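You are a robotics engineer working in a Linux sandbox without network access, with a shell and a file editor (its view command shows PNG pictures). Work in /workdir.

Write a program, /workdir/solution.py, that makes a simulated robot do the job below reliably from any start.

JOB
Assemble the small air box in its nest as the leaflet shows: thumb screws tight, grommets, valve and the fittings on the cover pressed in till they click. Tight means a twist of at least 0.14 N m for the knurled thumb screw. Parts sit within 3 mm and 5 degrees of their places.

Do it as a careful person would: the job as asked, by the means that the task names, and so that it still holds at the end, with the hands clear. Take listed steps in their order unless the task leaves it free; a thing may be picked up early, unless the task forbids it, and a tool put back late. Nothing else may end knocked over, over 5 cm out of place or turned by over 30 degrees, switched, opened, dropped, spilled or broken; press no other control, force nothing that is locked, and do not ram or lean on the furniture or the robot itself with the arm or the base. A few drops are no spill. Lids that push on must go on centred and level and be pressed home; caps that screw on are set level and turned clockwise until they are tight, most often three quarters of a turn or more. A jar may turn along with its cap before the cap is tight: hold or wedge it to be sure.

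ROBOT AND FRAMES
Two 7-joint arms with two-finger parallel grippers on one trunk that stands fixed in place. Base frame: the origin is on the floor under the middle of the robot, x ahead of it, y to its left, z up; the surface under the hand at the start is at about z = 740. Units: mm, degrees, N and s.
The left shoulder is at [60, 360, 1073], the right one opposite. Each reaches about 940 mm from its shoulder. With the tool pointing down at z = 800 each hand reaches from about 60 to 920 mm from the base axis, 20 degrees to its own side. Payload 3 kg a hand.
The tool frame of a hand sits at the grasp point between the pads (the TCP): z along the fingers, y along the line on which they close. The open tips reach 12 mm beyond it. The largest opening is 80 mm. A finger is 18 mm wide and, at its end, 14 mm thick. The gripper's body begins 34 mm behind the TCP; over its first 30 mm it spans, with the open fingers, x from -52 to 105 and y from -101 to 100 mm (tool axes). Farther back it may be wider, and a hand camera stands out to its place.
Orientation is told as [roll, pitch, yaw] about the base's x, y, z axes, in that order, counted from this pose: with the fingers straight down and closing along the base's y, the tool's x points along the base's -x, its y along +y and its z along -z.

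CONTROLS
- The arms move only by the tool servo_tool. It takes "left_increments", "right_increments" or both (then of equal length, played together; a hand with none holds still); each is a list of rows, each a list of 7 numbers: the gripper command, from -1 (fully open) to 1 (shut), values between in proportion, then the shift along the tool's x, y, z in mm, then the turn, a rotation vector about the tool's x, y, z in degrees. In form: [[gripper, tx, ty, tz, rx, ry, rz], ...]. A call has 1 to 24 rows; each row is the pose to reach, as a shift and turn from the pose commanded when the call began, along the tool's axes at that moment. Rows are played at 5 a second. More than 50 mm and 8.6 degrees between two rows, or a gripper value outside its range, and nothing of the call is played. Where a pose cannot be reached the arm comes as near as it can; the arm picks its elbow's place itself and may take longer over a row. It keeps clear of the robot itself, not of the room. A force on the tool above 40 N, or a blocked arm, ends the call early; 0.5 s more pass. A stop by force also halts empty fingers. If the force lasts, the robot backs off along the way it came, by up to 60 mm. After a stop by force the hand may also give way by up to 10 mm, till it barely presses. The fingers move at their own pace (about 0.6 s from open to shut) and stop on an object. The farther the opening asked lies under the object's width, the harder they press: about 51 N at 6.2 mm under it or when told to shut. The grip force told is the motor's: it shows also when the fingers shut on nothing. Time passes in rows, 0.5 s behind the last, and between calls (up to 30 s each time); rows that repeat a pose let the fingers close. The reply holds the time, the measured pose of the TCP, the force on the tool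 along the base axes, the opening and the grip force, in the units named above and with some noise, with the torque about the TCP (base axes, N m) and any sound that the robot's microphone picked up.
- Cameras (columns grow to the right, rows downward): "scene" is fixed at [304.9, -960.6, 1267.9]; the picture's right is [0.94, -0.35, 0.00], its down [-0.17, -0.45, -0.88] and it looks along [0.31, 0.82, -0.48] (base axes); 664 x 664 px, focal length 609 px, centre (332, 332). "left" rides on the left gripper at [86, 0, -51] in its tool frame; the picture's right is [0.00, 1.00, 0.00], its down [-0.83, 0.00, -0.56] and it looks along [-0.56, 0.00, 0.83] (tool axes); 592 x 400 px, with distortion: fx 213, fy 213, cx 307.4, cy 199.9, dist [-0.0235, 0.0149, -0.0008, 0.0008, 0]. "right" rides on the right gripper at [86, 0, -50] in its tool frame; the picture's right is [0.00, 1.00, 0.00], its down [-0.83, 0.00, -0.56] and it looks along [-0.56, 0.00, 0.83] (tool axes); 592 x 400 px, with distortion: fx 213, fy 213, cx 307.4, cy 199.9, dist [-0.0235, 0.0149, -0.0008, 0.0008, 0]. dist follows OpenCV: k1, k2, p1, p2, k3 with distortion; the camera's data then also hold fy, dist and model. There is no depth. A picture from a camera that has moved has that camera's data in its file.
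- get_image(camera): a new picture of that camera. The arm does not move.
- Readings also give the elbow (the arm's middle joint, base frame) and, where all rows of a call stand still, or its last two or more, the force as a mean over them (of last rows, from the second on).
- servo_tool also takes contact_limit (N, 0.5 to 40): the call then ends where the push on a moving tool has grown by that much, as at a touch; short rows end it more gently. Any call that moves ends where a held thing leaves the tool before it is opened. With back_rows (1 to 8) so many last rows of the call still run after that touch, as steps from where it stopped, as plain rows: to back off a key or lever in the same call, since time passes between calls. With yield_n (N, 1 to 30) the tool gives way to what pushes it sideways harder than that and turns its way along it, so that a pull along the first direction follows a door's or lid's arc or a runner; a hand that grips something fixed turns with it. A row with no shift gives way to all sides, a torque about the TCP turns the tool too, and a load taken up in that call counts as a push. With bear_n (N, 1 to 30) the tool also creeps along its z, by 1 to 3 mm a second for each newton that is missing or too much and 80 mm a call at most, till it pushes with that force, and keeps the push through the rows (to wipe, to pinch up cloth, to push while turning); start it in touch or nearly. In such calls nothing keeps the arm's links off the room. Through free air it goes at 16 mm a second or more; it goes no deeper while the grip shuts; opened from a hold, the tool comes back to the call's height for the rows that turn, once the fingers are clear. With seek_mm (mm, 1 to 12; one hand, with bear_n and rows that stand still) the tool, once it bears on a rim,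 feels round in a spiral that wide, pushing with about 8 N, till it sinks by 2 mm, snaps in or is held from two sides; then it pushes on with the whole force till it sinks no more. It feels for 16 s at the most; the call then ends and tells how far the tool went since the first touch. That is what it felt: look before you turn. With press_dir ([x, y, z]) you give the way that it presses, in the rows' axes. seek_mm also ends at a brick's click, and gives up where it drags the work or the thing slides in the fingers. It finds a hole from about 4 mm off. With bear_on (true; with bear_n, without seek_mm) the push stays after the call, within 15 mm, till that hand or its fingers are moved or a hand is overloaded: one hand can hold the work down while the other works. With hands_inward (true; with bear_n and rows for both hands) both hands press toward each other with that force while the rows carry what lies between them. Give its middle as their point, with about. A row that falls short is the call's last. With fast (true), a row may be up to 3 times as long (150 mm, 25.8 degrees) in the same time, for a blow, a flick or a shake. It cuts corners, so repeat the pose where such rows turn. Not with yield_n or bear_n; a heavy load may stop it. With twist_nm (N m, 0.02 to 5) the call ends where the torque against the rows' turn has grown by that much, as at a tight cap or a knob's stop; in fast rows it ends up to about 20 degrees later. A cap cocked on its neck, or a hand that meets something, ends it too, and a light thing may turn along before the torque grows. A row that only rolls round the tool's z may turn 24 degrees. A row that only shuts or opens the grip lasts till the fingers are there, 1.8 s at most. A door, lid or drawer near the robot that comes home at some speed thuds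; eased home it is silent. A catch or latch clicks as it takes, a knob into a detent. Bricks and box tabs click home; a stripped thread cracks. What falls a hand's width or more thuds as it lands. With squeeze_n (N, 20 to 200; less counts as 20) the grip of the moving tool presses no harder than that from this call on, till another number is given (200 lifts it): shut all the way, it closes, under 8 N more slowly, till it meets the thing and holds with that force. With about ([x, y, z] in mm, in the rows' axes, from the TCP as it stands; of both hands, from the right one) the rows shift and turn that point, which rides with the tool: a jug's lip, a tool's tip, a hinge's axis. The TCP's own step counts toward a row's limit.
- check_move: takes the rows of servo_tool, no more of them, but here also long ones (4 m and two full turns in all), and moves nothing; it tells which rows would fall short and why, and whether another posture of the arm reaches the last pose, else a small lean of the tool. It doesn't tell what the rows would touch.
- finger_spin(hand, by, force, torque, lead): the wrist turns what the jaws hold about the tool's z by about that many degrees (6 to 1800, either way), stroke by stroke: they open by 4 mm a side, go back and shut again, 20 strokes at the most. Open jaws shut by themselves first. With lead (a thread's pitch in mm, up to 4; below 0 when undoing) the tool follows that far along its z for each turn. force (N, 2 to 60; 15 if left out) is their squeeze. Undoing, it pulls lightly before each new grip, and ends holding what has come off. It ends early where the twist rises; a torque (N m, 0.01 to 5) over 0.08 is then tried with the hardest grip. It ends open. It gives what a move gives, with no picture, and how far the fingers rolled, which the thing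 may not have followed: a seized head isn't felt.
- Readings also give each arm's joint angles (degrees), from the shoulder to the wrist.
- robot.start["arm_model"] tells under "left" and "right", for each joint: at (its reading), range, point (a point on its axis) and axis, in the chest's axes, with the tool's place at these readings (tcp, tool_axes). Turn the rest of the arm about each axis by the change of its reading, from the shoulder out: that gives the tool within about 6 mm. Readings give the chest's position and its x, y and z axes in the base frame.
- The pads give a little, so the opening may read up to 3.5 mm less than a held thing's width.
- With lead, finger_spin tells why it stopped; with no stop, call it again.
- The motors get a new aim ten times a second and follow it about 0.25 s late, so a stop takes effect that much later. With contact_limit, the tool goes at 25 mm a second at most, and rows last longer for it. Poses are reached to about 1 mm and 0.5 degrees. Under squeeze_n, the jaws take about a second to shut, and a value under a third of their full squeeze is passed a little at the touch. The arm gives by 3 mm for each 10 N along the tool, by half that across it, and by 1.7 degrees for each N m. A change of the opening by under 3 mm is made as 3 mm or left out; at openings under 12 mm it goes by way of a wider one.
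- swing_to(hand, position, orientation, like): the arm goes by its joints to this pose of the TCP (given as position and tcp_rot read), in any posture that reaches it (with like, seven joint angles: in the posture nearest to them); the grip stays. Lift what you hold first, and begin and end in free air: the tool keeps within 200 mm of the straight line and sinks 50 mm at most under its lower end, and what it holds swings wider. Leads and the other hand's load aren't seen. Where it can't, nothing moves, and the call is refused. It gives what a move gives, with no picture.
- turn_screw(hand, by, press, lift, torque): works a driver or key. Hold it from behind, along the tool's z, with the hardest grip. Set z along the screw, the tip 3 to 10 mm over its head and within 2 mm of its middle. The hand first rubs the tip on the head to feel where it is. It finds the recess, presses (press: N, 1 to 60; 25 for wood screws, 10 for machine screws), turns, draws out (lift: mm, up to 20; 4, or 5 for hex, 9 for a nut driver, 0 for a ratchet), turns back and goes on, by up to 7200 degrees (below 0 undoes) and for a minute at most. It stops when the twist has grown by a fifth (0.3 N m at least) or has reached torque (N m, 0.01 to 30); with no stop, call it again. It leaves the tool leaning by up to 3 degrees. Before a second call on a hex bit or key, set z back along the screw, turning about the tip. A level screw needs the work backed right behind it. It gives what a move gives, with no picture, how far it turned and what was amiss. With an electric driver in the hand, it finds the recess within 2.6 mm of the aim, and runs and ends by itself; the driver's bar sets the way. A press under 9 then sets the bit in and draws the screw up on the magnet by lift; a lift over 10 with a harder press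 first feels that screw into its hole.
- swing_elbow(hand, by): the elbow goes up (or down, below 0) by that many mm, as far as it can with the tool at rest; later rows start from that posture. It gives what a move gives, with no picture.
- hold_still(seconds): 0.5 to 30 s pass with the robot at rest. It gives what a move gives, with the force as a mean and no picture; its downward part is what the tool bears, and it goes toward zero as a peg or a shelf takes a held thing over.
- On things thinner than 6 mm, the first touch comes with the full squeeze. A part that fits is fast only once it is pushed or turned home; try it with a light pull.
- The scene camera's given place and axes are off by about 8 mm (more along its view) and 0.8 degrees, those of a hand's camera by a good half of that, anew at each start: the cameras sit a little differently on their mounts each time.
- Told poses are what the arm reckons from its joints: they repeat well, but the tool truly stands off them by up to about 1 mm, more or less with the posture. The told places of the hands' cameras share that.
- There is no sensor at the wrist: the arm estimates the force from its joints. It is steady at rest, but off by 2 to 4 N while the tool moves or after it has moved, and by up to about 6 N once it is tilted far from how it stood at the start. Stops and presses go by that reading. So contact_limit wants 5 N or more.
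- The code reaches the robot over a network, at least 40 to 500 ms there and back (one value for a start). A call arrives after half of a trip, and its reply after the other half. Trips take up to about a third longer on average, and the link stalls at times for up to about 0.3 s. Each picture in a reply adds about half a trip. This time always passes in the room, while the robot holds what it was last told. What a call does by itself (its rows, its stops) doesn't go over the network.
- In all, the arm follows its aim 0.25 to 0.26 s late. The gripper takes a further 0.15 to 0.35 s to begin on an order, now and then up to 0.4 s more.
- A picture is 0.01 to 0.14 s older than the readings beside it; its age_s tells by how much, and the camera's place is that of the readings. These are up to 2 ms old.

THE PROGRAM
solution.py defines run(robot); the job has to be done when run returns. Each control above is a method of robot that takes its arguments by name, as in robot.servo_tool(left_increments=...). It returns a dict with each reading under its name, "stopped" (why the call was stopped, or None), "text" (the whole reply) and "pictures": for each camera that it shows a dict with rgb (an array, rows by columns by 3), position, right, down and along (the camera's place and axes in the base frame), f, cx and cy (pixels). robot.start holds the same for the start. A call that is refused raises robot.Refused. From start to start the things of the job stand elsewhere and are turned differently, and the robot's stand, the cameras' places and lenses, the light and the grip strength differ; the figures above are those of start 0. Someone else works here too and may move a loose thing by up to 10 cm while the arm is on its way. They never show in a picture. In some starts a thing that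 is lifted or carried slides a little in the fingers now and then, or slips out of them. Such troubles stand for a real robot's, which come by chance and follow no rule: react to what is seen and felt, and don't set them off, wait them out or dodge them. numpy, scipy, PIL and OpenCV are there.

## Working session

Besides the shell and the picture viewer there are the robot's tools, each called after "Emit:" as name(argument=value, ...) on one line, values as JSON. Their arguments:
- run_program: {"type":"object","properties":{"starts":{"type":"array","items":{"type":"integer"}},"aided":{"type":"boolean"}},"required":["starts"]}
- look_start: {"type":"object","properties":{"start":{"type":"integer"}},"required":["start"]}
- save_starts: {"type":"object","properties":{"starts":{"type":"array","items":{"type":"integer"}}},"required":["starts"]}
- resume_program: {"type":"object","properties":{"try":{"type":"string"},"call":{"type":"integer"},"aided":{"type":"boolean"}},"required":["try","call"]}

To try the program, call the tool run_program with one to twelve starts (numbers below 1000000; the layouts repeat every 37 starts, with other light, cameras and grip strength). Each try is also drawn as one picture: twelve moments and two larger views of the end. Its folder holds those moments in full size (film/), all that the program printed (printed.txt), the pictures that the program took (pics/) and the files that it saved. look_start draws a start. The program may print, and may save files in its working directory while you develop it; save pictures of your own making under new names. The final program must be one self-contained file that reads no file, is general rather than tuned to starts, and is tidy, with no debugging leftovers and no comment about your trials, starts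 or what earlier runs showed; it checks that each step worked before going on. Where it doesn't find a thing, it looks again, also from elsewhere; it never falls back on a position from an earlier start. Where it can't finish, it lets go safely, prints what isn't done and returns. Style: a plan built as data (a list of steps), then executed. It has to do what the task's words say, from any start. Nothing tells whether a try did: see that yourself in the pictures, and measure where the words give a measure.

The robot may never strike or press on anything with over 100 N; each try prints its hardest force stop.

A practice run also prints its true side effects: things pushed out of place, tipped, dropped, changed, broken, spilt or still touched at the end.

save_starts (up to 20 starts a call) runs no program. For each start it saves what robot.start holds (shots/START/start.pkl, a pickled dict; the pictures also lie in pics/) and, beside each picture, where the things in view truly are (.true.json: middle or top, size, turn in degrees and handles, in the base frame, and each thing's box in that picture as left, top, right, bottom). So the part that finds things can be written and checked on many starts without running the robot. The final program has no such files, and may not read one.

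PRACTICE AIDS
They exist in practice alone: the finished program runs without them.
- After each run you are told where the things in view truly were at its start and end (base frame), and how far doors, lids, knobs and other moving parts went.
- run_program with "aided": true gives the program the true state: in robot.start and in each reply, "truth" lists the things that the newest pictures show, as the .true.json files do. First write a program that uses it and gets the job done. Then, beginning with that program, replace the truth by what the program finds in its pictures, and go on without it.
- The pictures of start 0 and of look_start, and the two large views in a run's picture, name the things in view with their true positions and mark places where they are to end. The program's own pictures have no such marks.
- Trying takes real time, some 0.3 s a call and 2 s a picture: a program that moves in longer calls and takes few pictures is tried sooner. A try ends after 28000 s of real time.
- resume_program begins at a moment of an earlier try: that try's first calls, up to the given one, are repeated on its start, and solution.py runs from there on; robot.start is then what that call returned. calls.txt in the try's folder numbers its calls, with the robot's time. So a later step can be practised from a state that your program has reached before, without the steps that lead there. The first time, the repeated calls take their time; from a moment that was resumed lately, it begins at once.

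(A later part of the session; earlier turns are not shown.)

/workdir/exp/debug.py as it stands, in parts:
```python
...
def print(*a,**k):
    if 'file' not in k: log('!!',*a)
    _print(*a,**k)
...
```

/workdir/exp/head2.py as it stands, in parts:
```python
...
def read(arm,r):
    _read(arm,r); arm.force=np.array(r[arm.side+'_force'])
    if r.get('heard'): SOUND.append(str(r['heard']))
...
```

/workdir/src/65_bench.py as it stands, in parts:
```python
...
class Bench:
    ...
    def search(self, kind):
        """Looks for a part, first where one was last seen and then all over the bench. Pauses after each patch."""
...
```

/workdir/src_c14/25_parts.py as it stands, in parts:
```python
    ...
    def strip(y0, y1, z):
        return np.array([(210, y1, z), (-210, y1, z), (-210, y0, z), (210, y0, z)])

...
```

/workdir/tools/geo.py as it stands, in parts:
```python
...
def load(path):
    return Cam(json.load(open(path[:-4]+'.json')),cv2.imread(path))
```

```bash
cd /workdir; ls runs | awk -F_ '{print $1}' | uniq -c | tr '\n' ' '; ls runs/054_start160; cat tools/scr.py | head -60; cat exp/debug.py
```

```text
      1 003       1 004       1 005       2 006       1 007       1 008       1 009       1 010       1 011       1 012       1 013       1 014       1 015       1 016       1 017       4 018      12 019      11 020      10 021       1 022       1 023       2 024       3 025       8 026       8 027       1 028       1 029       1 030       1 031       8 032       1 033       1 034       1 035       1 036       1 037       1 038       1 039       1 040       1 041       8 042       1 043       1 044       1 045       1 046       1 047       1 048       1 049       1 050       1 051      10 052      10 053      10 054       1 055       1 056       1 057       1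 058       1 059       1 060       1 061       1 062       1 063       1 064       1 065       1 066       1 067       1 068       1 069       1 070 calls.txt
film
film.png
log.txt
looks.pkl
pics
printed.txt
solution.py
state1.pkl
state10.pkl
state11.pkl
state12.pkl
state13.pkl
state14.pkl
state15.pkl
state16.pkl
state17.pkl
state18.pkl
state19.pkl
state2.pkl
state20.pkl
state21.pkl
state22.pkl
state23.pkl
state24.pkl
state25.pkl
state26.pkl
state27.pkl
state28.pkl
state29.pkl
state3.pkl
state30.pkl
state31.pkl
state32.pkl
state33.pkl
state34.pkl
state35.pkl
state36.pkl
state37.pkl
state38.pkl
state39.pkl
state4.pkl
state40.pkl
state5.pkl
state6.pkl
state7.pkl
state8.pkl
state9.pkl
import sys,glob,re,numpy as np
num=r'(-?\d+\.?\d*)'
for run in sys.argv[1:]:
  for d in sorted([p[:-8] for p in glob.glob(f'/workdir/runs/{run}_start*/log.txt')]):
    prev=None; seat=way=rel=None; pop=False; feels=[]; n=0; step=''
    for l in open(d+'/log.txt',errors='ignore'):
        m=re.search(r'STEP (\d+) (\w+) (\w*)',l)
        if m: step=m[2]+' '+m[3]; pop=False
        if 'seat cover' in l: seat=[float(x) for x in re.findall(num,l.split('seat cover')[1])]
        if ' way ' in l: way=l.split(' way ')[1].split('>')[0].strip()
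        if l.rstrip().endswith(' insert'): feels=[]
        if ' feel ' in l: feels.append(l.split(' feel ')[1].split()[0])
        if 'load' in l: gf=l.split()[-1]
        if 'released at' in l: rel=[float(x) for x in re.findall(num,l.split('released at')[1])]
        if 'heard' in l and 'pop' in l: pop=True
        m=re.search(r'truth (\w*) bu (.*) gr.* co (\S*) ho (\S*)',l)
        if m:
            b=[(int(z),int(y)) for z,y in re.findall(r'z(\d+)y(-?\d+)',m[2]) if int(z)>768]
            if prev and b and step=='fit_part screw' and m[1]=='insert' and seat and rel:
                dy=max(sorted(min(abs((y-py+180)%360-180) for _,py in prev) for z,y in b)[:len(prev)])
                lug=np.array([70*np.sign(rel[0]),77.1*np.sign(rel[1])]); off=np.array(seat[:2])+np.radians(seat[4])*np.array([-lug[1],lug[0]])
                print(d[-12:-9],d[-3:],l[1:].split()[0].rjust(4),'POP ' if pop else 'jolt' if dy>3 else '    ',f'{dy:3d} lug{np.sign(lug).astype(int)} coveroff {off.round(1)} {np.linalg.norm(off):.1f} rel {(np.array(rel[:2])-lug).round(1)} z{rel[2]} t{rel[3]} {way.split()[0]} {way.split()[2]} {gf} feels',*feels,'co',m[3],'ho',m[4])
            prev=b or prev

# ======================= development only =======================
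import pickle,time,os,resource,sys
np.set_printoptions(precision=1,suppress=True,linewidth=200)
SEIS=os.path.exists('/workdir/SEIS')
CAP=4500
LOG=open('log.txt','w'); ST=dict(call=0,job=None,views=[],step=-1)
def log(*a):
    j=ST['job']; t=max(x.reply['t'] for x in j.arms) if j else 0
    print(f'[{ST["call"]} {t:.0f}s]',*a,file=LOG,flush=True)
class Counting:
    def __init__(s,r): s.r=r; s.start=r.start; s.Refused=r.Refused
    def __getattr__(s,n):
        def f(**k):
            ST['call']+=1; r=getattr(s.r,n)(**k)
            if n.startswith('swing'): log('     ',n)
            if r.get('heard'): log('     heard',r['heard'])
            if r.get('stopped') and 'changed by as much' not in r['stopped']: log('     stopped:',r['stopped'][:200])
            for key in r:
                if 'out of reach' in key and n!='swing_elbow': log('     ',key,r[key],r.get(key.split()[0]+'_joint angles'))
            for side in ('left','right'):
                q=r.get(side+'_joint angles')
                if q is not None and (abs(q[2])>90)!=ST.get(side,False): ST[side]=abs(q[2])>90; log('      posture',side,q)
            return r
        return f
def loc(p): return place(inverse(ST['job'].the('housing').pose),p)
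def dT(T):
    R=T[:3,:3]; l=angle(R[:,2],-Z); return f"{'u' if R[2,0]>0 else 'd'}{l:.0f}"+(f"r{abs(angle(R[:,1],Z)-90):.0f}" if abs(R[2,1])>.1 else '')+f"y{heading(T@frame(R=DOWN)):.0f}"
def dt(t): return f'{t.kind}{t.middle} t{tilt(t.pose):.0f} s{t.score:.2f}'
def wrap(cls,name,before=None,after=None):
    f=getattr(cls,name)
    @functools.wraps(f)
    def g(*a,**k):
        c=before(*a,**k) if before else None
        r=f(*a,**k)
        if after: after(c,r,*a,**k)
        return r
    setattr(cls,name,g)
def _look(c,v,arm):
    j=ST['job']; v.call=ST['call']
    ST['views'].append(dict(call=ST['call'],side=arm.side,tool=arm.told,opening=arm.opening,mount=(arm.rig.mount,arm.rig.offset),who=sys._getframe(2).f_code.co_name,
        things=[(t.kind,t.pose.astype('f4')) for t in j.things],held=arm.held and (arm.held.kind,arm.held.pose)))
    with open('looks.pkl','ab') as f: pickle.dump(ST['views'].pop(),f)
wrap(Arm,'look',after=_look)
wrap(Arm,'feel',after=lambda c,r,arm,T,*a:log(f'    feel {r:.1f} z{arm.pose[2,3]:.1f} xy{(arm.pose-T)[:2,3]}','touch' if arm.trouble else ''))
wrap(Arm,'bear',lambda arm,*a,**k:arm.pose,lambda c,r,arm,*a,**k:log(f'    bear{a[:2]}{k or ""} d{(arm.pose-c)[:3,3]} z{arm.pose[2,3]:.1f} F{arm.force}'))
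wrap(Arm,'read',after=lambda c,r,arm,rep:(setattr(arm,'force',np.array(rep[arm.side+'_force'])),'fingers rolled' in rep and log('    spin',rep['fingers rolled'],f'z{arm.pose[2,3]:.1f}','other',rep[('left' if arm.side=='right' else 'right')+'_force'])))
wrap(Bench,'take_stock',lambda j,*a:list(j.things),lambda c,r,j,v,*a:log(f'  stock({len(v)} views):',*[dt(t) for t in j.things if t not in c],'| missing',[k for k in j.wanted if j.missing(k)]))
wrap(Bench,'look_over',lambda j,box,*a:log('  look over',np.round(box)))
wrap(Bench,'measured',after=lambda c,r,j,t,v:log('  measured',dt(r),'local',loc(r.middle),'moved %.1f %.0f'%(np.linalg.norm(r.middle-t.middle),angle(r.pose[:3,2],t.pose[:3,2])),f'(was s{t.score:.2f})'))
wrap(Bench,'examine',after=lambda c,r,j,arm,t:r or log('  REFUTED',dt(t)))
wrap(Bench,'sighted',after=lambda c,r,j,t,v:(t.kind in('housing','cover','nest') or len(v)==1) and log(f'    sighted {t.kind} {(r.pose-t.pose)[:3,3]} {heading(r.pose)-heading(t.pose):.1f} s{r.score:.2f} n{len(v)}' if r is not t else f'    sighted {t.kind} FAILED'))
wrap(Job,'way',after=lambda c,r,j,*a:log('  way',r and ' > '.join(f'{"LR"[m.arm]}{"*"*m.start.pinched} w{m.width:.0f}/{m.opening:.0f} {dT(m.take)}-{dT(m.give)} t{tilt(m.end.thing.pose):.0f}{"H"*bool(m.end.seat)} ({m.effort:.1f}/{m.price:.1f})' for m in r)))
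wrap(Job,'check_load',lambda j,arm,v:arm.held,lambda c,r,j,arm,v:log(f'    load {arm.held.middle-c.middle} {rotvec(arm.held.pose[:3,:3]@c.pose[:3,:3].T)}',f's{arm.held.score:.2f}' if arm.held is not c else 'NOFIT',f'w{arm.opening} gf{arm.grip_force}'))
wrap(Job,'grip',after=lambda c,r,arm,k,w:log(f'    grip {bool(r)} w{arm.opening}/{w:.1f} gf{arm.grip_force}')); Job.grip=staticmethod(Job.grip)
wrap(Job,'insert',lambda j,arm,s,b=None:log('  insert'))
wrap(Job,'set_down',lambda j,*a:log('  set_down'))
wrap(Job,'release',after=lambda c,r,j,*a:log('  released at',loc(r.pose[:3,3]),'tilt %.1f'%tilt(r.pose)))
wrap(Job,'lies_in',after=lambda c,r,j,t,s:sys._getframe(2).f_code.co_name=='locate' and log('  seat',t.kind,(inverse(j.seated(s).pose)@t.pose)[:3,3],'tilt %.1f yaw %.2f'%(tilt(t.pose),(heading(inverse(j.seated(s).pose)@t.pose)+90)%180-90)))
_stroke=stroke
def stroke(t,*a):
    r=_stroke(t,*a); log('  stroke',r and (r[0].side,dT(r[1]),r[1][:3,3]-t.middle,r[2])); return r
wrap(Arm,'unwind',lambda a:log('  unwind',a.joints))
wrap(Job,'has_slid',after=lambda c,r,j,a:r and log('  SLID'))
wrap(Job,'uncage',lambda j,t:j.caged(t) and log('  CAGED'))
wrap(Job,'stance',after=lambda c,r,j,*a:log('  stance',r[0].side,r[1] is not None and dT(r[1])))
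def _play(c,r,arm,poses,*a,**k):
    if sys._getframe(2).f_code.co_name=='drag': log('    dragged',(arm.pose-c)[:3,3],arm.force,arm.trouble[:40])
    if sys._getframe(2).f_code.co_name=='<listcomp>' or sys._getframe(2).f_code.co_name=='squash': log(f'      squash {arm.asked:.1f} w{arm.opening} gf{arm.grip_force}')
    if sys._getframe(2).f_code.co_name=='tighten': log(f'    turn {heading(c)-heading(arm.pose):.0f} tz{-arm.torque[2]:.2f} gf{arm.grip_force}')
wrap(Arm,'play',lambda arm,*a,**k:arm.pose,_play)
wrap(Arm,'jaws',after=lambda c,r,arm,o,**k:sys._getframe(2).f_code.co_name=='tighten' and log(f'    jaws {o} tz{-arm.torque[2]:.2f}'))
def seis(tag):
    if not ST.get('aided'): return
    p=ST['job'].arms[0].robot.get_image(camera='scene'); t=p['truth']; t=t['things'] if isinstance(t,dict) else t
    ST['job'].heard|={w for w in CLICKS|{'pop'} if w in str(p.get('heard'))}
    H=ST['job'].the('housing').pose
    f=lambda n,g:' '.join(g(x,place(inverse(H),np.array(x['centre'],float))) for x in sorted(t,key=lambda x:x['centre']) if n in x['name'] and np.linalg.norm((np.array(x['centre'])-H[:3,3])[:2])<135)
    log('      truth',tag,'bu',f('bush',lambda x,p:f"z{x['centre'][2]:.0f}y{x['yaw']:.0f}"),'gr',f('grommet',lambda x,p:f"{x['centre'][2]:.0f}"),'sc',f('screw',lambda x,p:"%.0f,%.0f,%.0f"%tuple(x['centre'])+f"t{x.get('tilt')}"),'co',f('cover',lambda x,p:"%.0f,%.0f,%.0f"%tuple(x['centre'])),'ho',f('housing',lambda x,p:"%.0f,%.0f"%tuple(x['centre'][:2])))
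wrap(Job,'grip_screw',after=lambda *a:seis('grip')); wrap(Arm,'spin',after=lambda *a:seis('spin'))
wrap(Job,'insert',after=lambda *a:GROUP or seis('insert'))
_print=print
def print(*a,**k):
    if 'file' not in k: log('!!',*a)
    _print(*a,**k)
SEATS=list(dict.fromkeys(s.seat for s in PLAN if s.seat))
_judged=judged
def judged(*a):
    r=_judged(*a)
    if sys._getframe(1).f_code.co_name=='inspect': log('  inspected',dt(r),loc(r.pose[:3,3]))
    return r
try: START=int(os.getcwd().split('start')[-1])
except ValueError: START=0
GROUP={9:'A',8:'B',7:'C'}.get(START//100000)      # stress runs: parts are dropped on purpose
KINDS={'A':('grommet','bush','baffle','valve'),'B':('grid','filter','cover','screw','bung','elbow','sensor','straightener','cap'),'C':('baffle','valve','grid','filter','cover','straightener','cap')}.get(GROUP)
NAME={'grid':'grid','filter':'filter','cap':'cap'}
RNG=np.random.default_rng(START)
def truth_of(kind):
    if not ST.get('aided'): return
    p=ST['job'].arms[0].robot.get_image(camera='scene'); t=p['truth']; t=t['things'] if isinstance(t,dict) else t
    log('      TRUTH',*[f"{x['name']}{loc(np.array(x['centre'],float)).round()}t{x.get('tilt')}" for x in t if kind in x['name']])
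if GROUP:
    CAP=2300; ATTEMPTS=5; _follow=Arm.follow
    def follow(arm,poses,opening=None):
        if arm.held and ST.get('drop')==arm.held.kind and sys._getframe(1).f_code.co_name=='go':
            ST['drop']=None; k=min(int(RNG.uniform(0.1,1.25)*len(poses)),len(poses)); poses=poses+poses[-1:]*3; w=arm.opening+10
            arm.play(poses[:max(k-6,1)]); rows=arm.rows(poses[max(k-6,1):k+3])
            for r in rows[arm.side+'_increments'][-3:]: r[0]=1-w/40
            arm.read(arm.robot.servo_tool(**rows)); arm.jaws(w); log('  DROPPED',arm.held.kind,'at',loc(place(arm.pose,arm.held.middle)),f'{k}/{len(poses)-3}'); truth_of(arm.held.kind)
            raise Lost('dropped on purpose')
        return _follow(arm,poses,opening)
    Arm.follow=follow
def state(j):
    ix=j.things.index
    return dict(things=[(t.kind,t.pose,t.score) for t in j.things],seats=[(SEATS.index(s),ix(t),0) for s,t in j.fitted.items()],mounts=[(a.rig.mount,a.rig.offset) for a in j.arms],sore=j.sore,last=j.last_seen,call=ST['call'],start=ST['start'],done=[PLAN.index(s) for s in j.done],heard=[j.heard])
def restore(j,d):
    j.things=[Thing(k,SHAPES[k],T,s) for k,T,s in d['things'] for k in [k.replace('trays','nest')]]; j.fitted={SEATS[s]:j.things[t] for s,t,a in d['seats']}; j.last_seen=d['last']; j.done={PLAN[m] for n in d['done'] for m in ([n] if n<14 or int(RESUME[0][:3])>42 else {14:[14,15,16,17],15:[18,19,20,21]}.get(n,[n+6]))}
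    j.heard.update(*d['heard']); j.pressed={s.seat for s in j.done if s.action is Job.press}
    for a,m in zip(j.arms,d['mounts']): a.rig.mount,a.rig.offset=m
def run(robot):
    d=RESUME and pickle.load(open(f'/workdir/runs/{RESUME[0]}/state{RESUME[1]}.pkl','rb'))
    if d: robot.start={**d['start'],**robot.start}; ST['call']=d['call']
    ST['start']={k:v for k,v in robot.start.items() if k not in('pictures','truth')}
    job=Job(Counting(robot),Counter(s.seat.kind for s in PLAN if s.action is Job.fit_part)); ST['job']=job; tries=job.tries
    if d: restore(job,d)
    ST['aided']='truth' in robot.start or SEIS
    if GROUP: job.done|={s for s in PLAN if s.seat and (s.seat.kind not in KINDS or s.action in(Job.start_screw,Job.tighten,Job.inspect) or s.seat in SCREWS[2:])}; dropped=set()
    while (to_do:=[s for s in PLAN if s not in job.done]) and tries[to_do[0]]<ATTEMPTS:
        step=to_do[0]; n=PLAN.index(step)
        if n>=STOP or job.arms[0].reply['t']>CAP or job.arms[1].reply['t']>CAP or os.path.exists('stop') or os.path.exists('../stop'): break
        if n and not os.path.exists(f'state{n}.pkl'): job.arms[0].play([job.arms[0].pose]); pickle.dump(state(job),open(f'state{n}.pkl','wb'))
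        if GROUP and step.action is Job.fit_part and step not in dropped:
            dropped.add(step); ST['drop']=step.seat.kind if RNG.random()<(1 if step.seat.kind=='baffle' else 0.6) else None
        log(f'STEP {n} {step.action.__name__} {step.seat.kind if step.seat else ""} try {tries[step]+1} cpu {time.process_time():.0f}'); attempt(job,step)
        if GROUP and step.seat and step not in job.done and tries[step]>=ATTEMPTS and step.seat is not COVER:
            log('!! GIVEN UP',step); truth_of(step.seat.kind); job.done|={s for s in PLAN if s.seat and s.seat.lines_up(step.seat) and s.seat.kind not in LARGE or s is step}
        if n>1 and not GROUP and step.action not in (Job.inspect,Job.locate_base): seis('')
        if n==0: log('leaflet',[(loc(t.pose[:3,3]),round(t.score,2)) for t in job.things if t.kind=='leaflet'],'mounts',*[(a.rig.mount[:3,3],rotvec(a.rig.mount[:3,:3]),a.rig.offset) for a in job.arms])
    if to_do: attempt(job,PLAN[-1])
    print(f'FAILED at {n}' if to_do else 'DONE',f't={job.arms[1].reply["t"]:.0f} cpu={time.process_time():.0f} mem={resource.getrusage(0).ru_maxrss/1e3:.0f}')
```

```bash
cd /workdir; cat > tools/pops.py <<'E'
import sys,glob,re
for run in sys.argv[1:]:
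  for d in sorted([p[:-8] for p in glob.glob(f'/workdir/runs/{run}_start*/log.txt')]):
    L=open(d+'/log.txt',errors='ignore').read().split('\n'); step=''; last=-99
    for i,l in enumerate(L):
        m=re.search(r'STEP (\d+) (\w+) (\w*) try (\d+)',l)
        if m: step=' '.join(m.groups())
        if 'heard' in l and 'pop' in l:
            nxt=next((x for x in L[i:i+60] if ' truth ' in x),'')
            m=re.search(r'bu (.*) gr (.*) sc',nxt)
            prev=re.sub(r'\[.*?\]\s*','',L[i-1],count=1)[:34]
            h=l.split('heard')[1]
            h=re.sub(r'[^a-z,;]+',' ',h); h=' '.join(w for w in h.split() if w.strip(',;') in('pop','snap','thud','click','twice','times','crack'))
            print(d[-12:-9],d[-3:],l[1:].split(']')[0].ljust(10),step.ljust(24),h.ljust(18),'|',prev.ljust(34),'|',m and (re.sub(r'y-?\d+|z','',m[1]),m[2]))
E
python3 tools/pops.py 042 052 054; grep -h "heard.*pop" runs/054*/log.txt | sed 's/.*heard//' | sort | uniq -c
```

```text
042 115 786 1443s  5 fit_part grommet 2     pop, pop           | insert                             | None
042 115 1371 2388s 5 fit_part grommet 3     pop                | grip True w21.1/21.6 gf27.3        | None
042 115 2059 3575s 3 fit_part grommet 4     pop                | insert                             | None
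042 117 1147 1934s 32 tighten screw 1       pop                | grip True w20.5/21.3 gf33.4        | None
042 122 526 859s   15 press valve 1         pop                | bear(30, 8) d[ 0.7  0.6 -0.5] z782 | None
042 122 1585 2740s 31 tighten screw 1       pop                | grip True w20.5/21.3 gf33.6        | None
042 123 646 1041s  14 fit_part valve 1      pop                | feel 0.2 z784.6 xy[-0.4 -0.3]      | None
052 149 695 1046s  24 fit_part cover 1      pop                | feel 1.8 z856.0 xy[-0.1 -0.3]      | ('771 766 771', '766 766')
052 157 1069 1565s 26 fit_part screw 1      pop                | load [-0.1 -0.1  0.1] [-0.1 -0.7   | ('771 771 746', '766 766 749')
054 158 853 1333s  24 start_screw screw 1   pop                | feel -0.2 z845.3 xy[-0.1 -0.5]     | ('771 771', '766 766')
054 158 940 1554s  1 fit_part grommet 1     pop                | !! fit part (grommet): the grommet | None
054 158 974 1597s  1 fit_part grommet 2     pop                | swing_elbow                        | None
054 159 961 1649s  29 fit_part screw 1      pop                | load [-0.1  0.1  0.2] [ 0.2  0.  - | ('772 776 771', '767 777 766')
054 159 962 1651s  29 fit_part screw 1      pop, pop           | heard pop                          | ('772 776 771', '767 777 766')
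054 159 974 1671s  2 press grommet 1        pop                | swing_elbow                        | ('771 776', '766 776')
054 160 935 1605s  26 fit_part screw 1      pop                | load [0.3 0.1 0.3] [-0.1 -1.6  0.4 | ('771 771 771', '766 766 766')
054 160 961 1658s  4 press grommet 1        pop                | swing_elbow                        | ('771 771 772', '766 766 767')
054 160 963 1663s  4 press grommet 1        pop, pop, pop      | bear(30, 8) d[ 1.2  2.6 -0.3] z795 | ('771 771 772', '766 766 767')
054 160 974 1685s  2 press grommet 1        pop                | feel 4.7 z796.2 xy[ 0.3 -0.7] touc | ('771 772 774', '766 766 769')
054 160 988 1712s  2 press grommet 1        pop                | bear(30, 8) d[1.4 0.4 0.1] z796.2  | ('772 771 770', '766 766 767')
054 161 743 1288s  14 fit_part valve 2      pop, pop           | sighted housing FAILED             | ('771', '766')
054 161 2319 4192s 24 start_screw screw 1   pop, pop           | truth grip bu z771y59 z771y-29 z77 | ('772 772 771', '767 767 766')
054 162 1835 3216s 29 fit_part screw 2      pop, pop           | load [0.  0.1 0.1] [-0.  -0.6  0.1 | ('772 771', '767 767')
054 162 1851 3245s 2 press grommet 1        pop                | swing_elbow                        | ('772 771', '767 766')
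054 162 1853 3250s 2 press grommet 1        pop                | bear(30, 8) d[ 0.6 -0.3 -0.2] z795 | ('772 771', '767 766')
054 162 1864 3272s 2 press grommet 1        pop                | bear(30, 8) d[ 0.2  0.5 -0.4] z795 | ('772 771', '767 766')
054 162 1951 3444s 7 fit_part bush 1        pop                | heard snap                         | ('771 771 771', '766 766 766')
054 162 2416 4340s 7 fit_part bush 9        pop                | swing_elbow                        | ('771 754 771', '766 766')
054 162 2499 4508s 2 press grommet 3        pop                | bear(30, 8) d[ 0.4 -0.2 -1.4] z788 | ('754', '766')
054 164 1299 2731s 26 fit_part screw 3      pop                | load [-0.  -0.1  0.1] [-0.  -0.  - | ('', '766')
054 164 2160 4466s 30 start_screw screw 1   pop                | feel 0.7 z846.2 xy[-0.1 -0. ]      | ('771 771 772', '766 766 767')
054 165 856 1351s  23 fit_part screw 1      pop                | load [ 0.2  0.2 -0.1] [-0.  -0.2 - | ('771 771 771', '766 766 766')
054 165 1491 2821s 40 fit_part elbow 2      pop, pop           | set_down                           | ('746 779', '774')
054 165 1492 2824s 40 fit_part elbow 2      pop                | !! fit part (elbow): the elbow has | ('746 779', '774')
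054 167 443 773s   7 fit_part bush 1        pop                | feel 0.7 z792.2 xy[0.2 0.4]        | ('771', '766 766 766')
054 167 454 788s   2 press grommet 1        pop                | swing_elbow                        | ('771', '766 766 766')
054 167 468 812s   2 press grommet 1        pop                | bear(30, 8) d[ 1.5  0.8 -0.5] z795 | ('771', '766 766 766')
054 167 1493 2721s 36 tighten screw 1       pop                | truth grip bu z771y177 z771y29 gr  | ('771 771', '766 766')
     23  pop
      5  pop, pop
      1  pop, pop, pop
```

```bash
cd /workdir; f(){ awk -v a=$2 -v b=$3 '{c=substr($1,2)+0} c>=a&&c<=b' runs/$1/log.txt | grep -v "sighted\|stance\|measured\|look over" | cut -c1-${4:-130}; echo; }; f 042_start117 1147 1215; f 042_start123 646 720 | head -50; f 052_start157 1069 1110 | head -30
```

```text
[1147 1934s]      heard pop
[1147 1934s]      stopped: it has come off its thread and is still held
[1147 1968s]     spin 410.0 z843.3
[1148 1968s]      stopped: the twist at the wrist rose to the torque asked for
[1148 2016s]     spin 647.0 z842.3
[1149 2016s]     jaws 32 tz-0.04
[1153 2022s]     grip True w20.3/21.3 gf33.3
[1154 2023s]     jaws 0 tz0.02
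[1155 2024s]     turn 2 tz0.18 gf33.2
[1156 2026s]     turn 17 tz-0.35 gf34.0
[1157 2027s]     jaws 32 tz-0.09
[1157 2027s] STEP 2 press grommet try 2 cpu 94
[1157 2027s]   upright left False
[1157 2027s] STEP 4 press grommet try 2 cpu 94
[1157 2027s]   upright left False
[1157 2027s] STEP 6 press grommet try 2 cpu 94
[1157 2027s]   upright left False
[1157 2027s] STEP 8 press bush try 2 cpu 94
[1157 2027s]   upright right d0y90
[1160 2036s]     feel -0.7 z790.8 xy[-0.7  0.4] 
[1168 2045s]       swing_elbow
[1171 2053s]   REFUTED bush[525.7 168.2 771. ] t0 s0.39
[1171 2053s] !! press: the bush does not sit as deep as it should
[1172 2054s] STEP 2 press grommet try 3 cpu 94
[1172 2054s]   upright left False
[1172 2054s] STEP 7 fit_part bush try 2 cpu 94
[1173 2054s]       swing_elbow
[1174 2056s]       swing_elbow
[1176 2060s]       swing_to
[1194 2088s]   stock(8 views): | missing ['bush']
[1196 2092s]       swing_elbow
[1197 2093s]       swing_elbow
[1208 2107s]       swing_elbow
[1211 2110s]       swing_elbow
[1215 2116s]   stock(8 views): | missing ['bush']

[646 1041s]      heard pop
[646 1043s]     feel 6.2 z779.8 xy[ 0.9 -0.6] touch
[647 1048s]     bear(20, 3){'seek_mm': 3} d[ 1.3 -0.8 -6.6] z773.2 F[-0.3  0.8  1.4]
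[649 1051s]   released at [-55.7 -21.2  11.8] tilt 2.2
[649 1051s] STEP 2 press grommet try 2 cpu 48
[649 1051s]   upright left False
[649 1051s] STEP 4 press grommet try 2 cpu 48
[649 1051s]   upright left False
[649 1051s] STEP 6 press grommet try 2 cpu 48
[649 1051s]   upright left False
[649 1051s] STEP 8 press bush try 2 cpu 48
[649 1051s]   upright left d0y-75
[652 1058s]     feel -0.4 z791.1 xy[ 0.2 -0.4] 
[659 1067s]       swing_elbow
[660 1068s]       swing_elbow
[662 1075s]   REFUTED bush[526.  217.5 771. ] t0 s0.36
[662 1075s] !! press: the bush does not sit as deep as it should
[663 1077s] STEP 2 press grommet try 3 cpu 49
[663 1077s]   upright left d0y-90
[664 1077s]       swing_elbow
[665 1078s]       swing_elbow
[667 1086s]     feel 5.6 z788.6 xy[-0.1 -0.2] touch
[668 1086s]      heard snap
[668 1089s]     bear(30, 8) d[ 0.6 -0.1 -1.4] z787.2 F[-10.2   4.2  27.1]
[669 1090s] STEP 7 fit_part bush try 2 cpu 49
[677 1099s]       swing_elbow
[678 1100s]       swing_elbow
[681 1104s]       swing_elbow
[682 1106s]       swing_elbow
[685 1109s]       swing_elbow
[688 1114s]       swing_elbow
[693 1126s]   stock(8 views): bush[632.1 260.6 745.8] t80 s0.54 | missing []
[696 1130s]       swing_elbow
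[697 1131s]       swing_elbow
[701 1137s]       swing_elbow
[704 1145s]   way L w7/21 u10y30-u10y-90 t80 (1.1/1.1) > L w13/27 u42y90-d38y-105 t0 (1.2/1.6)
[706 1152s]       swing_elbow
[712 1164s]     feel 0.2 z756.1 xy[-0.3  0.7] 
[713 1166s]     grip True w6.4/7.2 gf42.2
[715 1167s]     load [0.1 0.  0.2] [0.1 2.9 0.2] s0.61 w6.4 gf41.7
[715 1167s]   set_down
[718 1176s]     feel 2.1 z756.9 xy[-0.1  0.4] touch
[720 1179s]   released at [  21.9 -240.     3.6] tilt 79.8

[1069 1565s]      heard pop
[1070 1567s]   released at [70.3 77.7 67.1] tilt 0.6
[1071 1567s]       truth insert bu z771y45 z771y24 z746y65 gr 766 766 749 sc 637,-120,824t0 co 561,-50,832 ho 
[1072 1567s]       truth  bu z771y45 z771y24 z746y65 gr 766 766 749 sc 637,-120,824t0 co 561,-50,832 ho 
[1072 1567s] STEP 2 press grommet try 1 cpu 79
[1073 1567s]       truth  bu z771y45 z771y24 z746y65 gr 766 766 749 sc 637,-120,824t0 co 561,-50,832 ho 
[1073 1567s] STEP 4 press grommet try 1 cpu 79
[1074 1567s]       truth  bu z771y45 z771y24 z746y65 gr 766 766 749 sc 637,-120,824t0 co 561,-50,832 ho 
[1074 1567s] STEP 6 press grommet try 1 cpu 79
[1075 1567s]       truth  bu z771y45 z771y24 z746y65 gr 766 766 749 sc 637,-120,824t0 co 561,-50,832 ho 
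[1075 1567s] STEP 8 press bush try 1 cpu 79
[1078 1578s]     feel 3.8 z795.3 xy[-0.1  0.2] touch
[1079 1580s]     bear(30, 8) d[ 0.5 -0.2 -0.3] z795.0 F[-10.1   6.2  29.9]
[1081 1582s]       truth  bu z771y45 z746y65 gr 766 749 sc 637,-121,824t0 co 561,-50,832 ho 560,-51
[1081 1582s] STEP 10 press bush try 1 cpu 79
[1084 1586s]       swing_elbow
[1085 1587s]       swing_elbow
[1087 1595s]     feel 3.8 z795.3 xy[0.3 0.2] touch
[1088 1597s]     bear(30, 8) d[ 0.3  0.2 -0.2] z795.1 F[-12.   -6.7  31.2]
[1090 1598s]       truth  bu z771y45 z771y24 z746y65 gr 766 766 749 sc 637,-120,824t0 co 561,-50,832 ho 
[1090 1598s] STEP 12 press bush try 1 cpu 80
[1093 1605s]     feel 0.9 z792.4 xy[-0.2 -0.2] 
[1102 1622s]   REFUTED bush[ 593.8 -168.3  771. ] t0 s0.48
[1102 1622s] !! press (bush): the bush does not sit as deep as it should
[1104 1624s]       truth  bu z771y45 z771y24 z746y65 gr 766 766 749 sc 637,-120,824t0 co 561,-50,832 ho 
[1104 1624s] STEP 6 press grommet try 1 cpu 80
[1106 1625s]       swing_elbow
[1107 1626s]       swing_elbow
[1109 1634s]     feel -0.1 z784.5 xy[ 0.1 -0.1] 
```

```bash
cd /workdir; f(){ awk -v a=$2 -v b=$3 '{c=substr($1,2)+0} c>=a&&c<=b' runs/$1/log.txt | grep -v "sighted\|measured\|look over" | cut -c1-${4:-130}; echo; }; f 054_start167 436 490; f 054_start160 935 995;  for r in 042 052 054; do echo $r $(grep -c "STEP.*start_screw" runs/${r}*/log.txt | sed 's/.*start//;s/\/log.txt//'); done
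```

```text
[436 765s]     load [-0.1 -0.1 -0. ] [-0.1  0.9  0. ] s0.50 w12.8 gf34.4
[438 768s]     feel 0.1 z806.0 xy[0.3 0.2] 
[442 773s]     feel 0.7 z792.2 xy[0.2 0.4] 
[443 773s]      heard pop
[444 776s]   released at [-118.8  -33.7   25.1] tilt 0.1
[445 776s]       truth insert bu z771y28 gr 766 766 766 sc  co  ho 
[446 776s]       truth  bu z771y27 gr 766 766 766 sc  co  ho 
[446 776s] STEP 2 press grommet try 1 cpu 164
[446 776s]   stance left d0y-90
[447 776s]      heard snap
[451 783s]   inspected bush[525.6  70.  777.8] t0 s0.33 [-120.2  -34.1   25.3]
[452 783s]       swing_elbow
[454 788s]      heard pop
[454 791s]     feel 4.8 z796.3 xy[-0.  -0.2] touch
[455 792s]     bear(30, 8) d[2.1 1.3 0. ] z796.3 F[ 0.2  0.1 -0.1]
[457 793s]       truth  bu z771y26 gr 766 766 766 sc  co  ho 
[457 793s] STEP 2 press grommet try 1 cpu 164
[457 793s]   stance left d0y-90
[462 801s]   inspected bush[525.9  68.  771.7] t0 s0.36 [-118.2  -33.8   19.2]
[463 801s]       swing_elbow
[464 802s]       swing_elbow
[466 809s]     feel 4.8 z796.3 xy[-0.2 -0.5] touch
[467 809s]      heard snap
[467 812s]     bear(30, 8) d[ 1.5  0.8 -0.5] z795.8 F[-8.4  8.7 32.9]
[468 812s]      heard pop
[469 813s]       truth  bu z771y25 gr 766 766 766 sc  co  ho 560,-51
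[469 813s] STEP 2 press grommet try 1 cpu 165
[469 813s]   stance left d0y-90
[474 820s]   inspected bush[525.7  67.4 771.9] t0 s0.34 [-117.6  -34.    19.4]
[475 820s]       swing_elbow
[477 828s]     feel 4.5 z796.0 xy[-0.2 -0.2] touch
[478 828s]      heard snap
[478 830s]     bear(30, 8) d[ 0.9 -2.3 -0.7] z795.3 F[-6.6 -0.1 28. ]
[480 831s]       truth  bu z771y26 gr 766 766 766 sc  co  ho 560,-50
[480 831s] STEP 4 press grommet try 1 cpu 166
[480 831s]   stance right d0y90
[486 843s]   inspected grommet[ 525.8 -167.4  766.3] t0 s0.64 [117.2 -33.8  17.3]
[487 843s]       swing_elbow
[489 850s]     feel 4.4 z787.4 xy[ 0.4 -0.4] touch
[490 852s]     bear(30, 8) d[ 0.5  0.  -0.2] z787.2 F[-8.1 -3.5 29.5]

[935 1605s]      heard pop
[936 1607s]      heard snap
[936 1608s]   released at [-72.  -76.9  65.9] tilt 1.5
[937 1608s]       truth insert bu z771y-170 z771y11 z771y1 gr 766 766 766 sc 483,170,824t0 637,30,822t0 co 559,100,832 ho 
[938 1608s]       truth  bu z771y-170 z771y11 z771y1 gr 766 766 766 sc 483,170,824t0 637,30,822t0 co 559,100,832 ho 
[938 1608s] STEP 2 press grommet try 1 cpu 118
[938 1608s]   stance left d0y-90
[940 1611s]       swing_elbow
[944 1622s]   inspected bush[525.7 217.8 776.2] t0 s0.50 [-117.   -34.4   23.7]
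[947 1632s]     feel 3.9 z795.4 xy[ 0.2 -0.2] touch
[948 1634s]     bear(30, 8) d[ 0.5 -0.1 -0.1] z795.3 F[-9.7  4.4 30.8]
[950 1636s]       truth  bu z771y-170 z771y11 z771y1 gr 766 766 766 sc 483,170,824t0 637,29,822t0 co 560,99,832 ho 
[950 1636s] STEP 4 press grommet try 1 cpu 119
[950 1636s]   stance right d0y90
[957 1652s]   inspected bush[526.2 -17.5 778.6] t0 s0.19 [118.3 -33.8  26.1]
[958 1652s]       swing_elbow
[959 1655s]       swing_elbow
[961 1658s]      heard pop
[961 1661s]     feel 4.2 z795.7 xy[0.2 0.2] touch
[962 1661s]      heard snap
[962 1663s]     bear(30, 8) d[ 1.2  2.6 -0.3] z795.4 F[-9.5 -1.6 31.6]
[963 1663s]      heard pop, pop, pop
[964 1665s]       truth  bu z771y-107 z771y33 z772y-26 gr 766 766 767 sc 483,170,824t0 637,30,822t0 co 559,100,832 ho 
[964 1665s] STEP 2 press grommet try 1 cpu 120
[964 1665s]   stance left d0y-90
[970 1678s]   inspected bush[526.5 220.4 774.6] t0 s0.50 [-119.5  -33.7   22.1]
[971 1678s]       swing_elbow
[973 1683s]      heard snap
[973 1685s]     feel 4.7 z796.2 xy[ 0.3 -0.7] touch
[974 1685s]      heard pop
[974 1687s]     bear(30, 8) d[ 0.7 -0.5 -0.2] z796.0 F[-0.2 -0.2  2. ]
[976 1688s]       truth  bu z771y-96 z772y32 z774y-21 gr 766 766 769 sc 483,170,824t0 637,30,822t0 co 560,100,832 ho 
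[976 1688s] STEP 2 press grommet try 1 cpu 121
[976 1688s]   stance left d0y-90
[980 1692s]       swing_elbow
[981 1694s]       swing_elbow
[983 1700s]   inspected bush[527.6 220.7 774. ] t0 s0.39 [-119.8  -32.5   21.5]
[986 1710s]     feel 4.6 z796.1 xy[0.5 0.1] touch
[987 1710s]      heard snap
[987 1712s]     bear(30, 8) d[1.4 0.4 0.1] z796.2 F[-8.2  6.2 28.3]
[988 1712s]      heard pop
[989 1714s]       truth  bu z772y32 z771y-85 z770y125 gr 766 766 767 sc 483,170,824t0 637,30,822t0 co 559,100,832 ho 
[989 1714s] STEP 2 press grommet try 1 cpu 122
[989 1714s]   stance left d0y-90
[994 1723s]   inspected bush[526.5 218.3 770.9] t0 s0.30 [-117.5  -33.7   18.4]

042 113:0 115:0 117:4 119:0 121:0 122:4 123:3 124:4
052 148:0 149:0 150:0 151:4 152:0 153:0 154:4 155:2 156:4 157:4
054 158:1 159:2 160:5 161:2 162:2 163:0 164:4 165:4 166:4 167:4
```

```bash
cd /workdir; f(){ awk -v a=$2 -v b=$3 '{c=substr($1,2)+0} c>=a&&c<=b' runs/$1/log.txt | grep "STEP\|bear\|feel.*touch\|released\|heard\|sighted housing\|grip\|!!" | cut -c1-${4:-110}; echo; }; f 054_start167 100 445 | tail -62; cat tools/mkx.sh; cat exp/j8.py | head -50
```

```text
[110 172s] !! fit part (grommet): the grommet is not where it was
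[111 173s] STEP 1 fit_part grommet try 2 cpu 52
[135 211s]     grip True w16.0/21.6 gf5.4
[139 217s]     sighted housing [ 0.6 -0.1  0.3] 0.2 s0.45 n1
[149 230s]   released at [-118.   -32.8   18.7] tilt 0.3
[151 231s] STEP 2 press grommet try 1 cpu 57
[154 236s]     feel 5.6 z788.6 xy[-0.5  0.4] touch
[155 236s]      heard snap
[155 238s]     bear(30, 8) d[ 1.  -0.9 -1.3] z787.3 F[-8.2  4.8 30.4]
[158 240s] STEP 3 fit_part grommet try 1 cpu 57
[207 331s]     grip True w11.2/10.7 gf34.9
[211 340s]     feel 5.3 z757.9 xy[ 1.  -0.2] touch
[213 342s]   released at [-579.9  100.8    3.3] tilt 0.1
[248 421s]     grip False w26.2/21.6 gf0.0
[249 422s] !! fit part (grommet): the jaws did not close on the grommet as planned
[251 423s] STEP 3 fit_part grommet try 2 cpu 104
[274 490s]     grip True w15.5/21.6 gf6.2
[279 502s]     feel 1.9 z757.2 xy[ 0.5 -0.5] touch
[281 504s]   released at [ -64.9 -207.3   10.7] tilt 90.2
[303 540s]     grip True w16.0/21.6 gf5.7
[309 554s]     sighted housing [-0.3 -0.2 -0.2] -0.3 s0.67 n1
[313 557s]     sighted housing [-0.4 -0.1 -0.1] -0.2 s0.72 n1
[323 570s]   released at [117.9 -35.2  18.4] tilt 0.3
[326 571s] STEP 4 press grommet try 1 cpu 143
[330 582s]     feel 5.8 z788.8 xy[0.6 0.2] touch
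[331 582s]      heard snap
[331 584s]     bear(30, 8) d[ 0.   0.  -1.3] z787.5 F[-9.1 -3.8 29.2]
[334 586s] STEP 5 fit_part grommet try 1 cpu 143
[377 670s]     grip True w15.0/21.6 gf8.7
[383 681s]     sighted housing [-0.1  0.1  0.8] -0.3 s0.48 n1
[393 694s]   released at [118.1  34.1  20.4] tilt 0.1
[396 695s] STEP 6 press grommet try 1 cpu 159
[402 708s]     feel 5.5 z788.5 xy[-0.1  0.3] touch
[403 708s]      heard snap
[403 711s]     bear(30, 8) d[ 1.4  0.  -1.3] z787.2 F[-6.4 -2.5 29.9]
[406 713s] STEP 7 fit_part bush try 1 cpu 160
[430 756s]     grip True w12.8/13.4 gf34.5
[436 765s]     sighted housing [0.5 0.5 0.4] 0.2 s0.47 n1
[443 773s]      heard pop
[444 776s]   released at [-118.8  -33.7   25.1] tilt 0.1

mkx () 
{ 
    cat src/[1-7]*.py exp/head2.py $1 > solution.py;
    python3 -c "import solution"
}
def run(robot):
    V=variant(); A,R=begin(robot,'054_start165'); A.asked=0; S=Seis(robot,(560,100)); top=A.pose
    A.settle(raised(top,3)); A.jaws(35); out('REL',S(),S.where('screw','cover'))
    head=frame((*(top[:2,3]+(0,0.3)),846),turn(Z,heading(top@frame(R=DOWN)))@DOWN); out('y axis',head[:3,1]); A.settle(head); A.jaws(32)
    Job.grip(A,'screw',21.3); out('grip',A.force,S(),S.where('screw','cover'))
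    if V[0]=='fast':
        roll=A.joints[6]; A.spin(400); A.jaws(32); A.roll_to(roll); head=raised(head,-0.8); A.settle(head); Job.grip(A,'screw',21.3); out('spun',A.force,S(),S.where('screw','cover'))
    for d in (1.2,2,2.8):
        for e in (45,225,135,315):
            T=shifted(head,d*turn(Z,e)@X); A.play(between(A.pose,T,0.6)+[T]*2); out('push',d,e,(A.pose-head)[:3,3],A.force,S(),S.where('screw','cover'),A.trouble[:30])
            if S.pop: return
    A.move(head)
    for d in (0.7,-0.7,1.4,-1.4,2,-2,2.6,-2.6):
        A.jaws(32); A.settle(shifted(head,d*head[:3,1])); Job.grip(A,'screw',21.3); out('regrip',d,(A.pose-head)[:3,3],A.force,S(),S.where('screw','cover'))
        if S.pop: return
```

```bash
cd /workdir; grep -n "def press" -A28 runs/052_start157/solution.py | head -60; grep -n "^BUSHES\|^GROMMETS" runs/052_start157/solution.py;  grep -n "def grip(" -A16 runs/052_start157/solution.py
```

```text
2001:    def press(self, seat):
2002-        """Pushes a part home with the shut fingertips, harder and harder till it has clicked."""
2003-        thing, home = self.fitted[seat], self.seated(seat)
2004-        top = place(home.pose, (0, 0, thing.shape.skin[:, 2].max()))
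2005-        arm, tool = self.stance(fingertips(top, (0, -12, 12, -24, 24)), 0, thing)
2006-        if tool is None or self.relief(thing).at(top) > top[2]:     # it was pressed before, and has since been built over
2007-            return
2008-        self.travel(arm, raised(tool, seat.entry + 5), 0)
2009-        high = arm.feel(raised(tool, -4)) - 4
2010-        if -3 < high < seat.rest + 3:
2011-            arm.bear(seat.push, 8)
2012-            for pace in (1, 2.5, 4.5) if seat.rest else ():
2013-                if not (self.heard & CLICKS or seat.rest > 3 and seat in self.pressed) or arm.pose[2, 3] - tool[2, 3] > 3:
2014-                    arm.bear(15)
2015-                    arm.play([raised(arm.pose, -depth) for depth in np.arange(pace, 16, pace)])
2016-                    arm.bear(8)
2017-            high = arm.pose[2, 3] - tool[2, 3]
2018-        arm.move(raised(tool, 25), speed=70)
2019-        leeway = 3.5 if seat.rest and self.heard & CLICKS else 2.4
2020-        self.heard -= CLICKS
2021-        if abs(high) > leeway:
2022-            raise self.unfit(arm, seat, f"the {seat.kind} does not sit as deep as it should")
2023-        thing.pose = home.pose
2024-        self.pressed.add(seat)
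2025-
2026-    def grip_screw(self, screw):
2027-        """Closes the jaws on the head of a screw. Gives the arm, and whether they have it."""
2028-        arm, head = self.stance(fingertips(place(screw.pose, (0, 0, 43.5 - TIP)), [0]), 32, screw)
2029-        if head is None:
2126:GROMMETS = [Seat("grommet", "housing", flat(*ear, 17), entry=7.8, let_go=3, push=30, rest=1.5) for ear in EARS]
2127:BUSHES = [Seat("bush", "housing", flat(*ear, 18.5), entry=16.9, let_go=7, push=30) for ear in EARS]
1739:    def grip(self, arm, kind, width):
1740-        """Closes the jaws on a part, on a hard one by stages so as not to jolt it. False if it isn't about that wide."""
1741-        handling = HANDLING[kind]
1742-        for opening in () if handling.squash else (width + 3.2, width - 0.2):
1743-            if 12 < opening < arm.asked - 3:
1744-                arm.jaws(opening, squeeze_n=handling.squeeze)
1745-        for _ in range(1 + bool(handling.squash)):
1746-            arm.jaws(handling.squash * width, squeeze_n=handling.squeeze)
1747-        return arm.grip_force > 3.5 and arm.opening < width + 2.5 and (handling.squash or arm.opening > width - 4.5)
1748-
1749-    def take(self, move):
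1750-        """Grips a part and lifts it."""
1751-        arm, thing = self.arms[move.arm], move.start.thing
1752-        self.travel(arm, raised(move.take, 35), move.opening)
1753-        seen = fit(thing, [arm.look()], self.beside(thing), (5, 3, 2, 1.5), SLIDING, thing)
1754-        self.sore.append(move.take)
1755-        if seen.score < 0.15:
```

```bash
cd /workdir; cat exp/head2.py; cat mk.sh; sed -n '404,408p;440,457p' runs/054_start167/calls.txt | cut -c1-150; python3 -c "
import pickle;d=pickle.load(open('runs/054_start167/state7.pkl','rb'));print(d['call'],d['done'])"
```

```text
import pickle,sys,glob
np.set_printoptions(precision=1,suppress=True,linewidth=200)
OUT=open('out.txt','w')
def out(*a): print(*a,file=OUT,flush=True)
def begin(robot,run):
    d=pickle.load(open(sorted(glob.glob(f'/workdir/runs/{run}/state*.pkl'))[0],'rb')); robot.start={**d['start'],**robot.start}
    arms=[Arm(robot,s,set()) for s in ('left','right')]
    for a,m in zip(arms,d['mounts']): a.rig.mount,a.rig.offset=m
    return arms
SOUND=[]
_read=Arm.read
def read(arm,r):
    _read(arm,r); arm.force=np.array(r[arm.side+'_force'])
    if r.get('heard'): SOUND.append(str(r['heard']))
Arm.read=read
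class Seis:
    """bush yaws keyed by ear"""
    def __init__(s,robot,H): s.r=robot; s.H=np.array(H); s.y={}; s.n=0; s()
    def __call__(s,cam='scene'):
        p=s.r.get_image(camera=cam); t=p['truth']; t=t['things'] if isinstance(t,dict) else t; s.t=t; d=['?']*3; s.jolt=0
        if p.get('heard'): SOUND.append(str(p['heard']))
        for x in t:
            if 'bush' in x['name']:
                for k,(a,b) in enumerate(EARS):
                    if np.linalg.norm(np.array(x['centre'])-(s.H[0]+b,s.H[1]-a,771))<5:
                        c=abs((x['yaw']-s.y.get(k,x['yaw'])+180)%360-180); d[k]='%.0f'%c; s.y[k]=x['yaw']; s.jolt=max(s.jolt,c)
        h=' '.join(SOUND); SOUND.clear(); s.pop='pop' in h; s.n+=s.jolt>3 or s.pop
        return f"[{' '.join(d)}]"+(' JOLT' if s.jolt>3 else '')+(' '+h if h else '')
    def where(s,*names): return ' '.join(n[:2]+' '+' '.join("%.0f,%.0f,%.0ft%sy%.0f"%(*x['centre'],x.get('tilt'),x['yaw']) for x in s.t if n in x['name'] and x['centre'][2]>760 and np.linalg.norm(x['centre'][:2]-s.H)<135) for n in names)
def variant():
    L=open('/workdir/queue').read().split('\n'); open('/workdir/queue','w').write('\n'.join(L[1:])); out('VARIANT',L[0]); return L[0].split()
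#!/bin/bash
# mk.sh [STOP [RUN STEP]] builds a logging solution.py; mk.sh final builds the plain one
cd /workdir
if [ "$1" = final ]; then cat src/[1-8]*.py > solution.py; else
cat src/[1-8]*.py exp/debug.py > solution.py; echo "STOP=${1:-99}" >> solution.py
if [ -n "$2" ]; then r=$2; echo "RESUME=('$r',$3)" >> solution.py; python3 -c "import pickle;print('$r call',pickle.load(open('runs/$r/state$3.pkl','rb'))['call'])"; else echo "RESUME=None" >> solution.py; fi; fi
python3 -c "import solution" && python3 -m pyflakes solution.py 2>/dev/null | head
404 711.8 s servo_tool
405 711.9 s get_image
406 712.8 s servo_tool
407 715.3 s servo_tool
408 718.6 s servo_tool
440 770.0 s servo_tool
441 771.0 s servo_tool
442 773.1 s servo_tool
443 774.3 s servo_tool
444 775.5 s servo_tool
445 775.6 s get_image
446 775.8 s get_image
447 777.2 s servo_tool
448 778.4 s servo_tool
449 778.5 s get_image
450 782.6 s servo_tool
451 782.7 s get_image
452 784.1 s swing_elbow
453 788.5 s servo_tool
454 790.6 s servo_tool
455 792.1 s servo_tool
456 793.3 s servo_tool
457 793.4 s get_image
406 [3, 5, 0, 1, 6, 4, 2]
```

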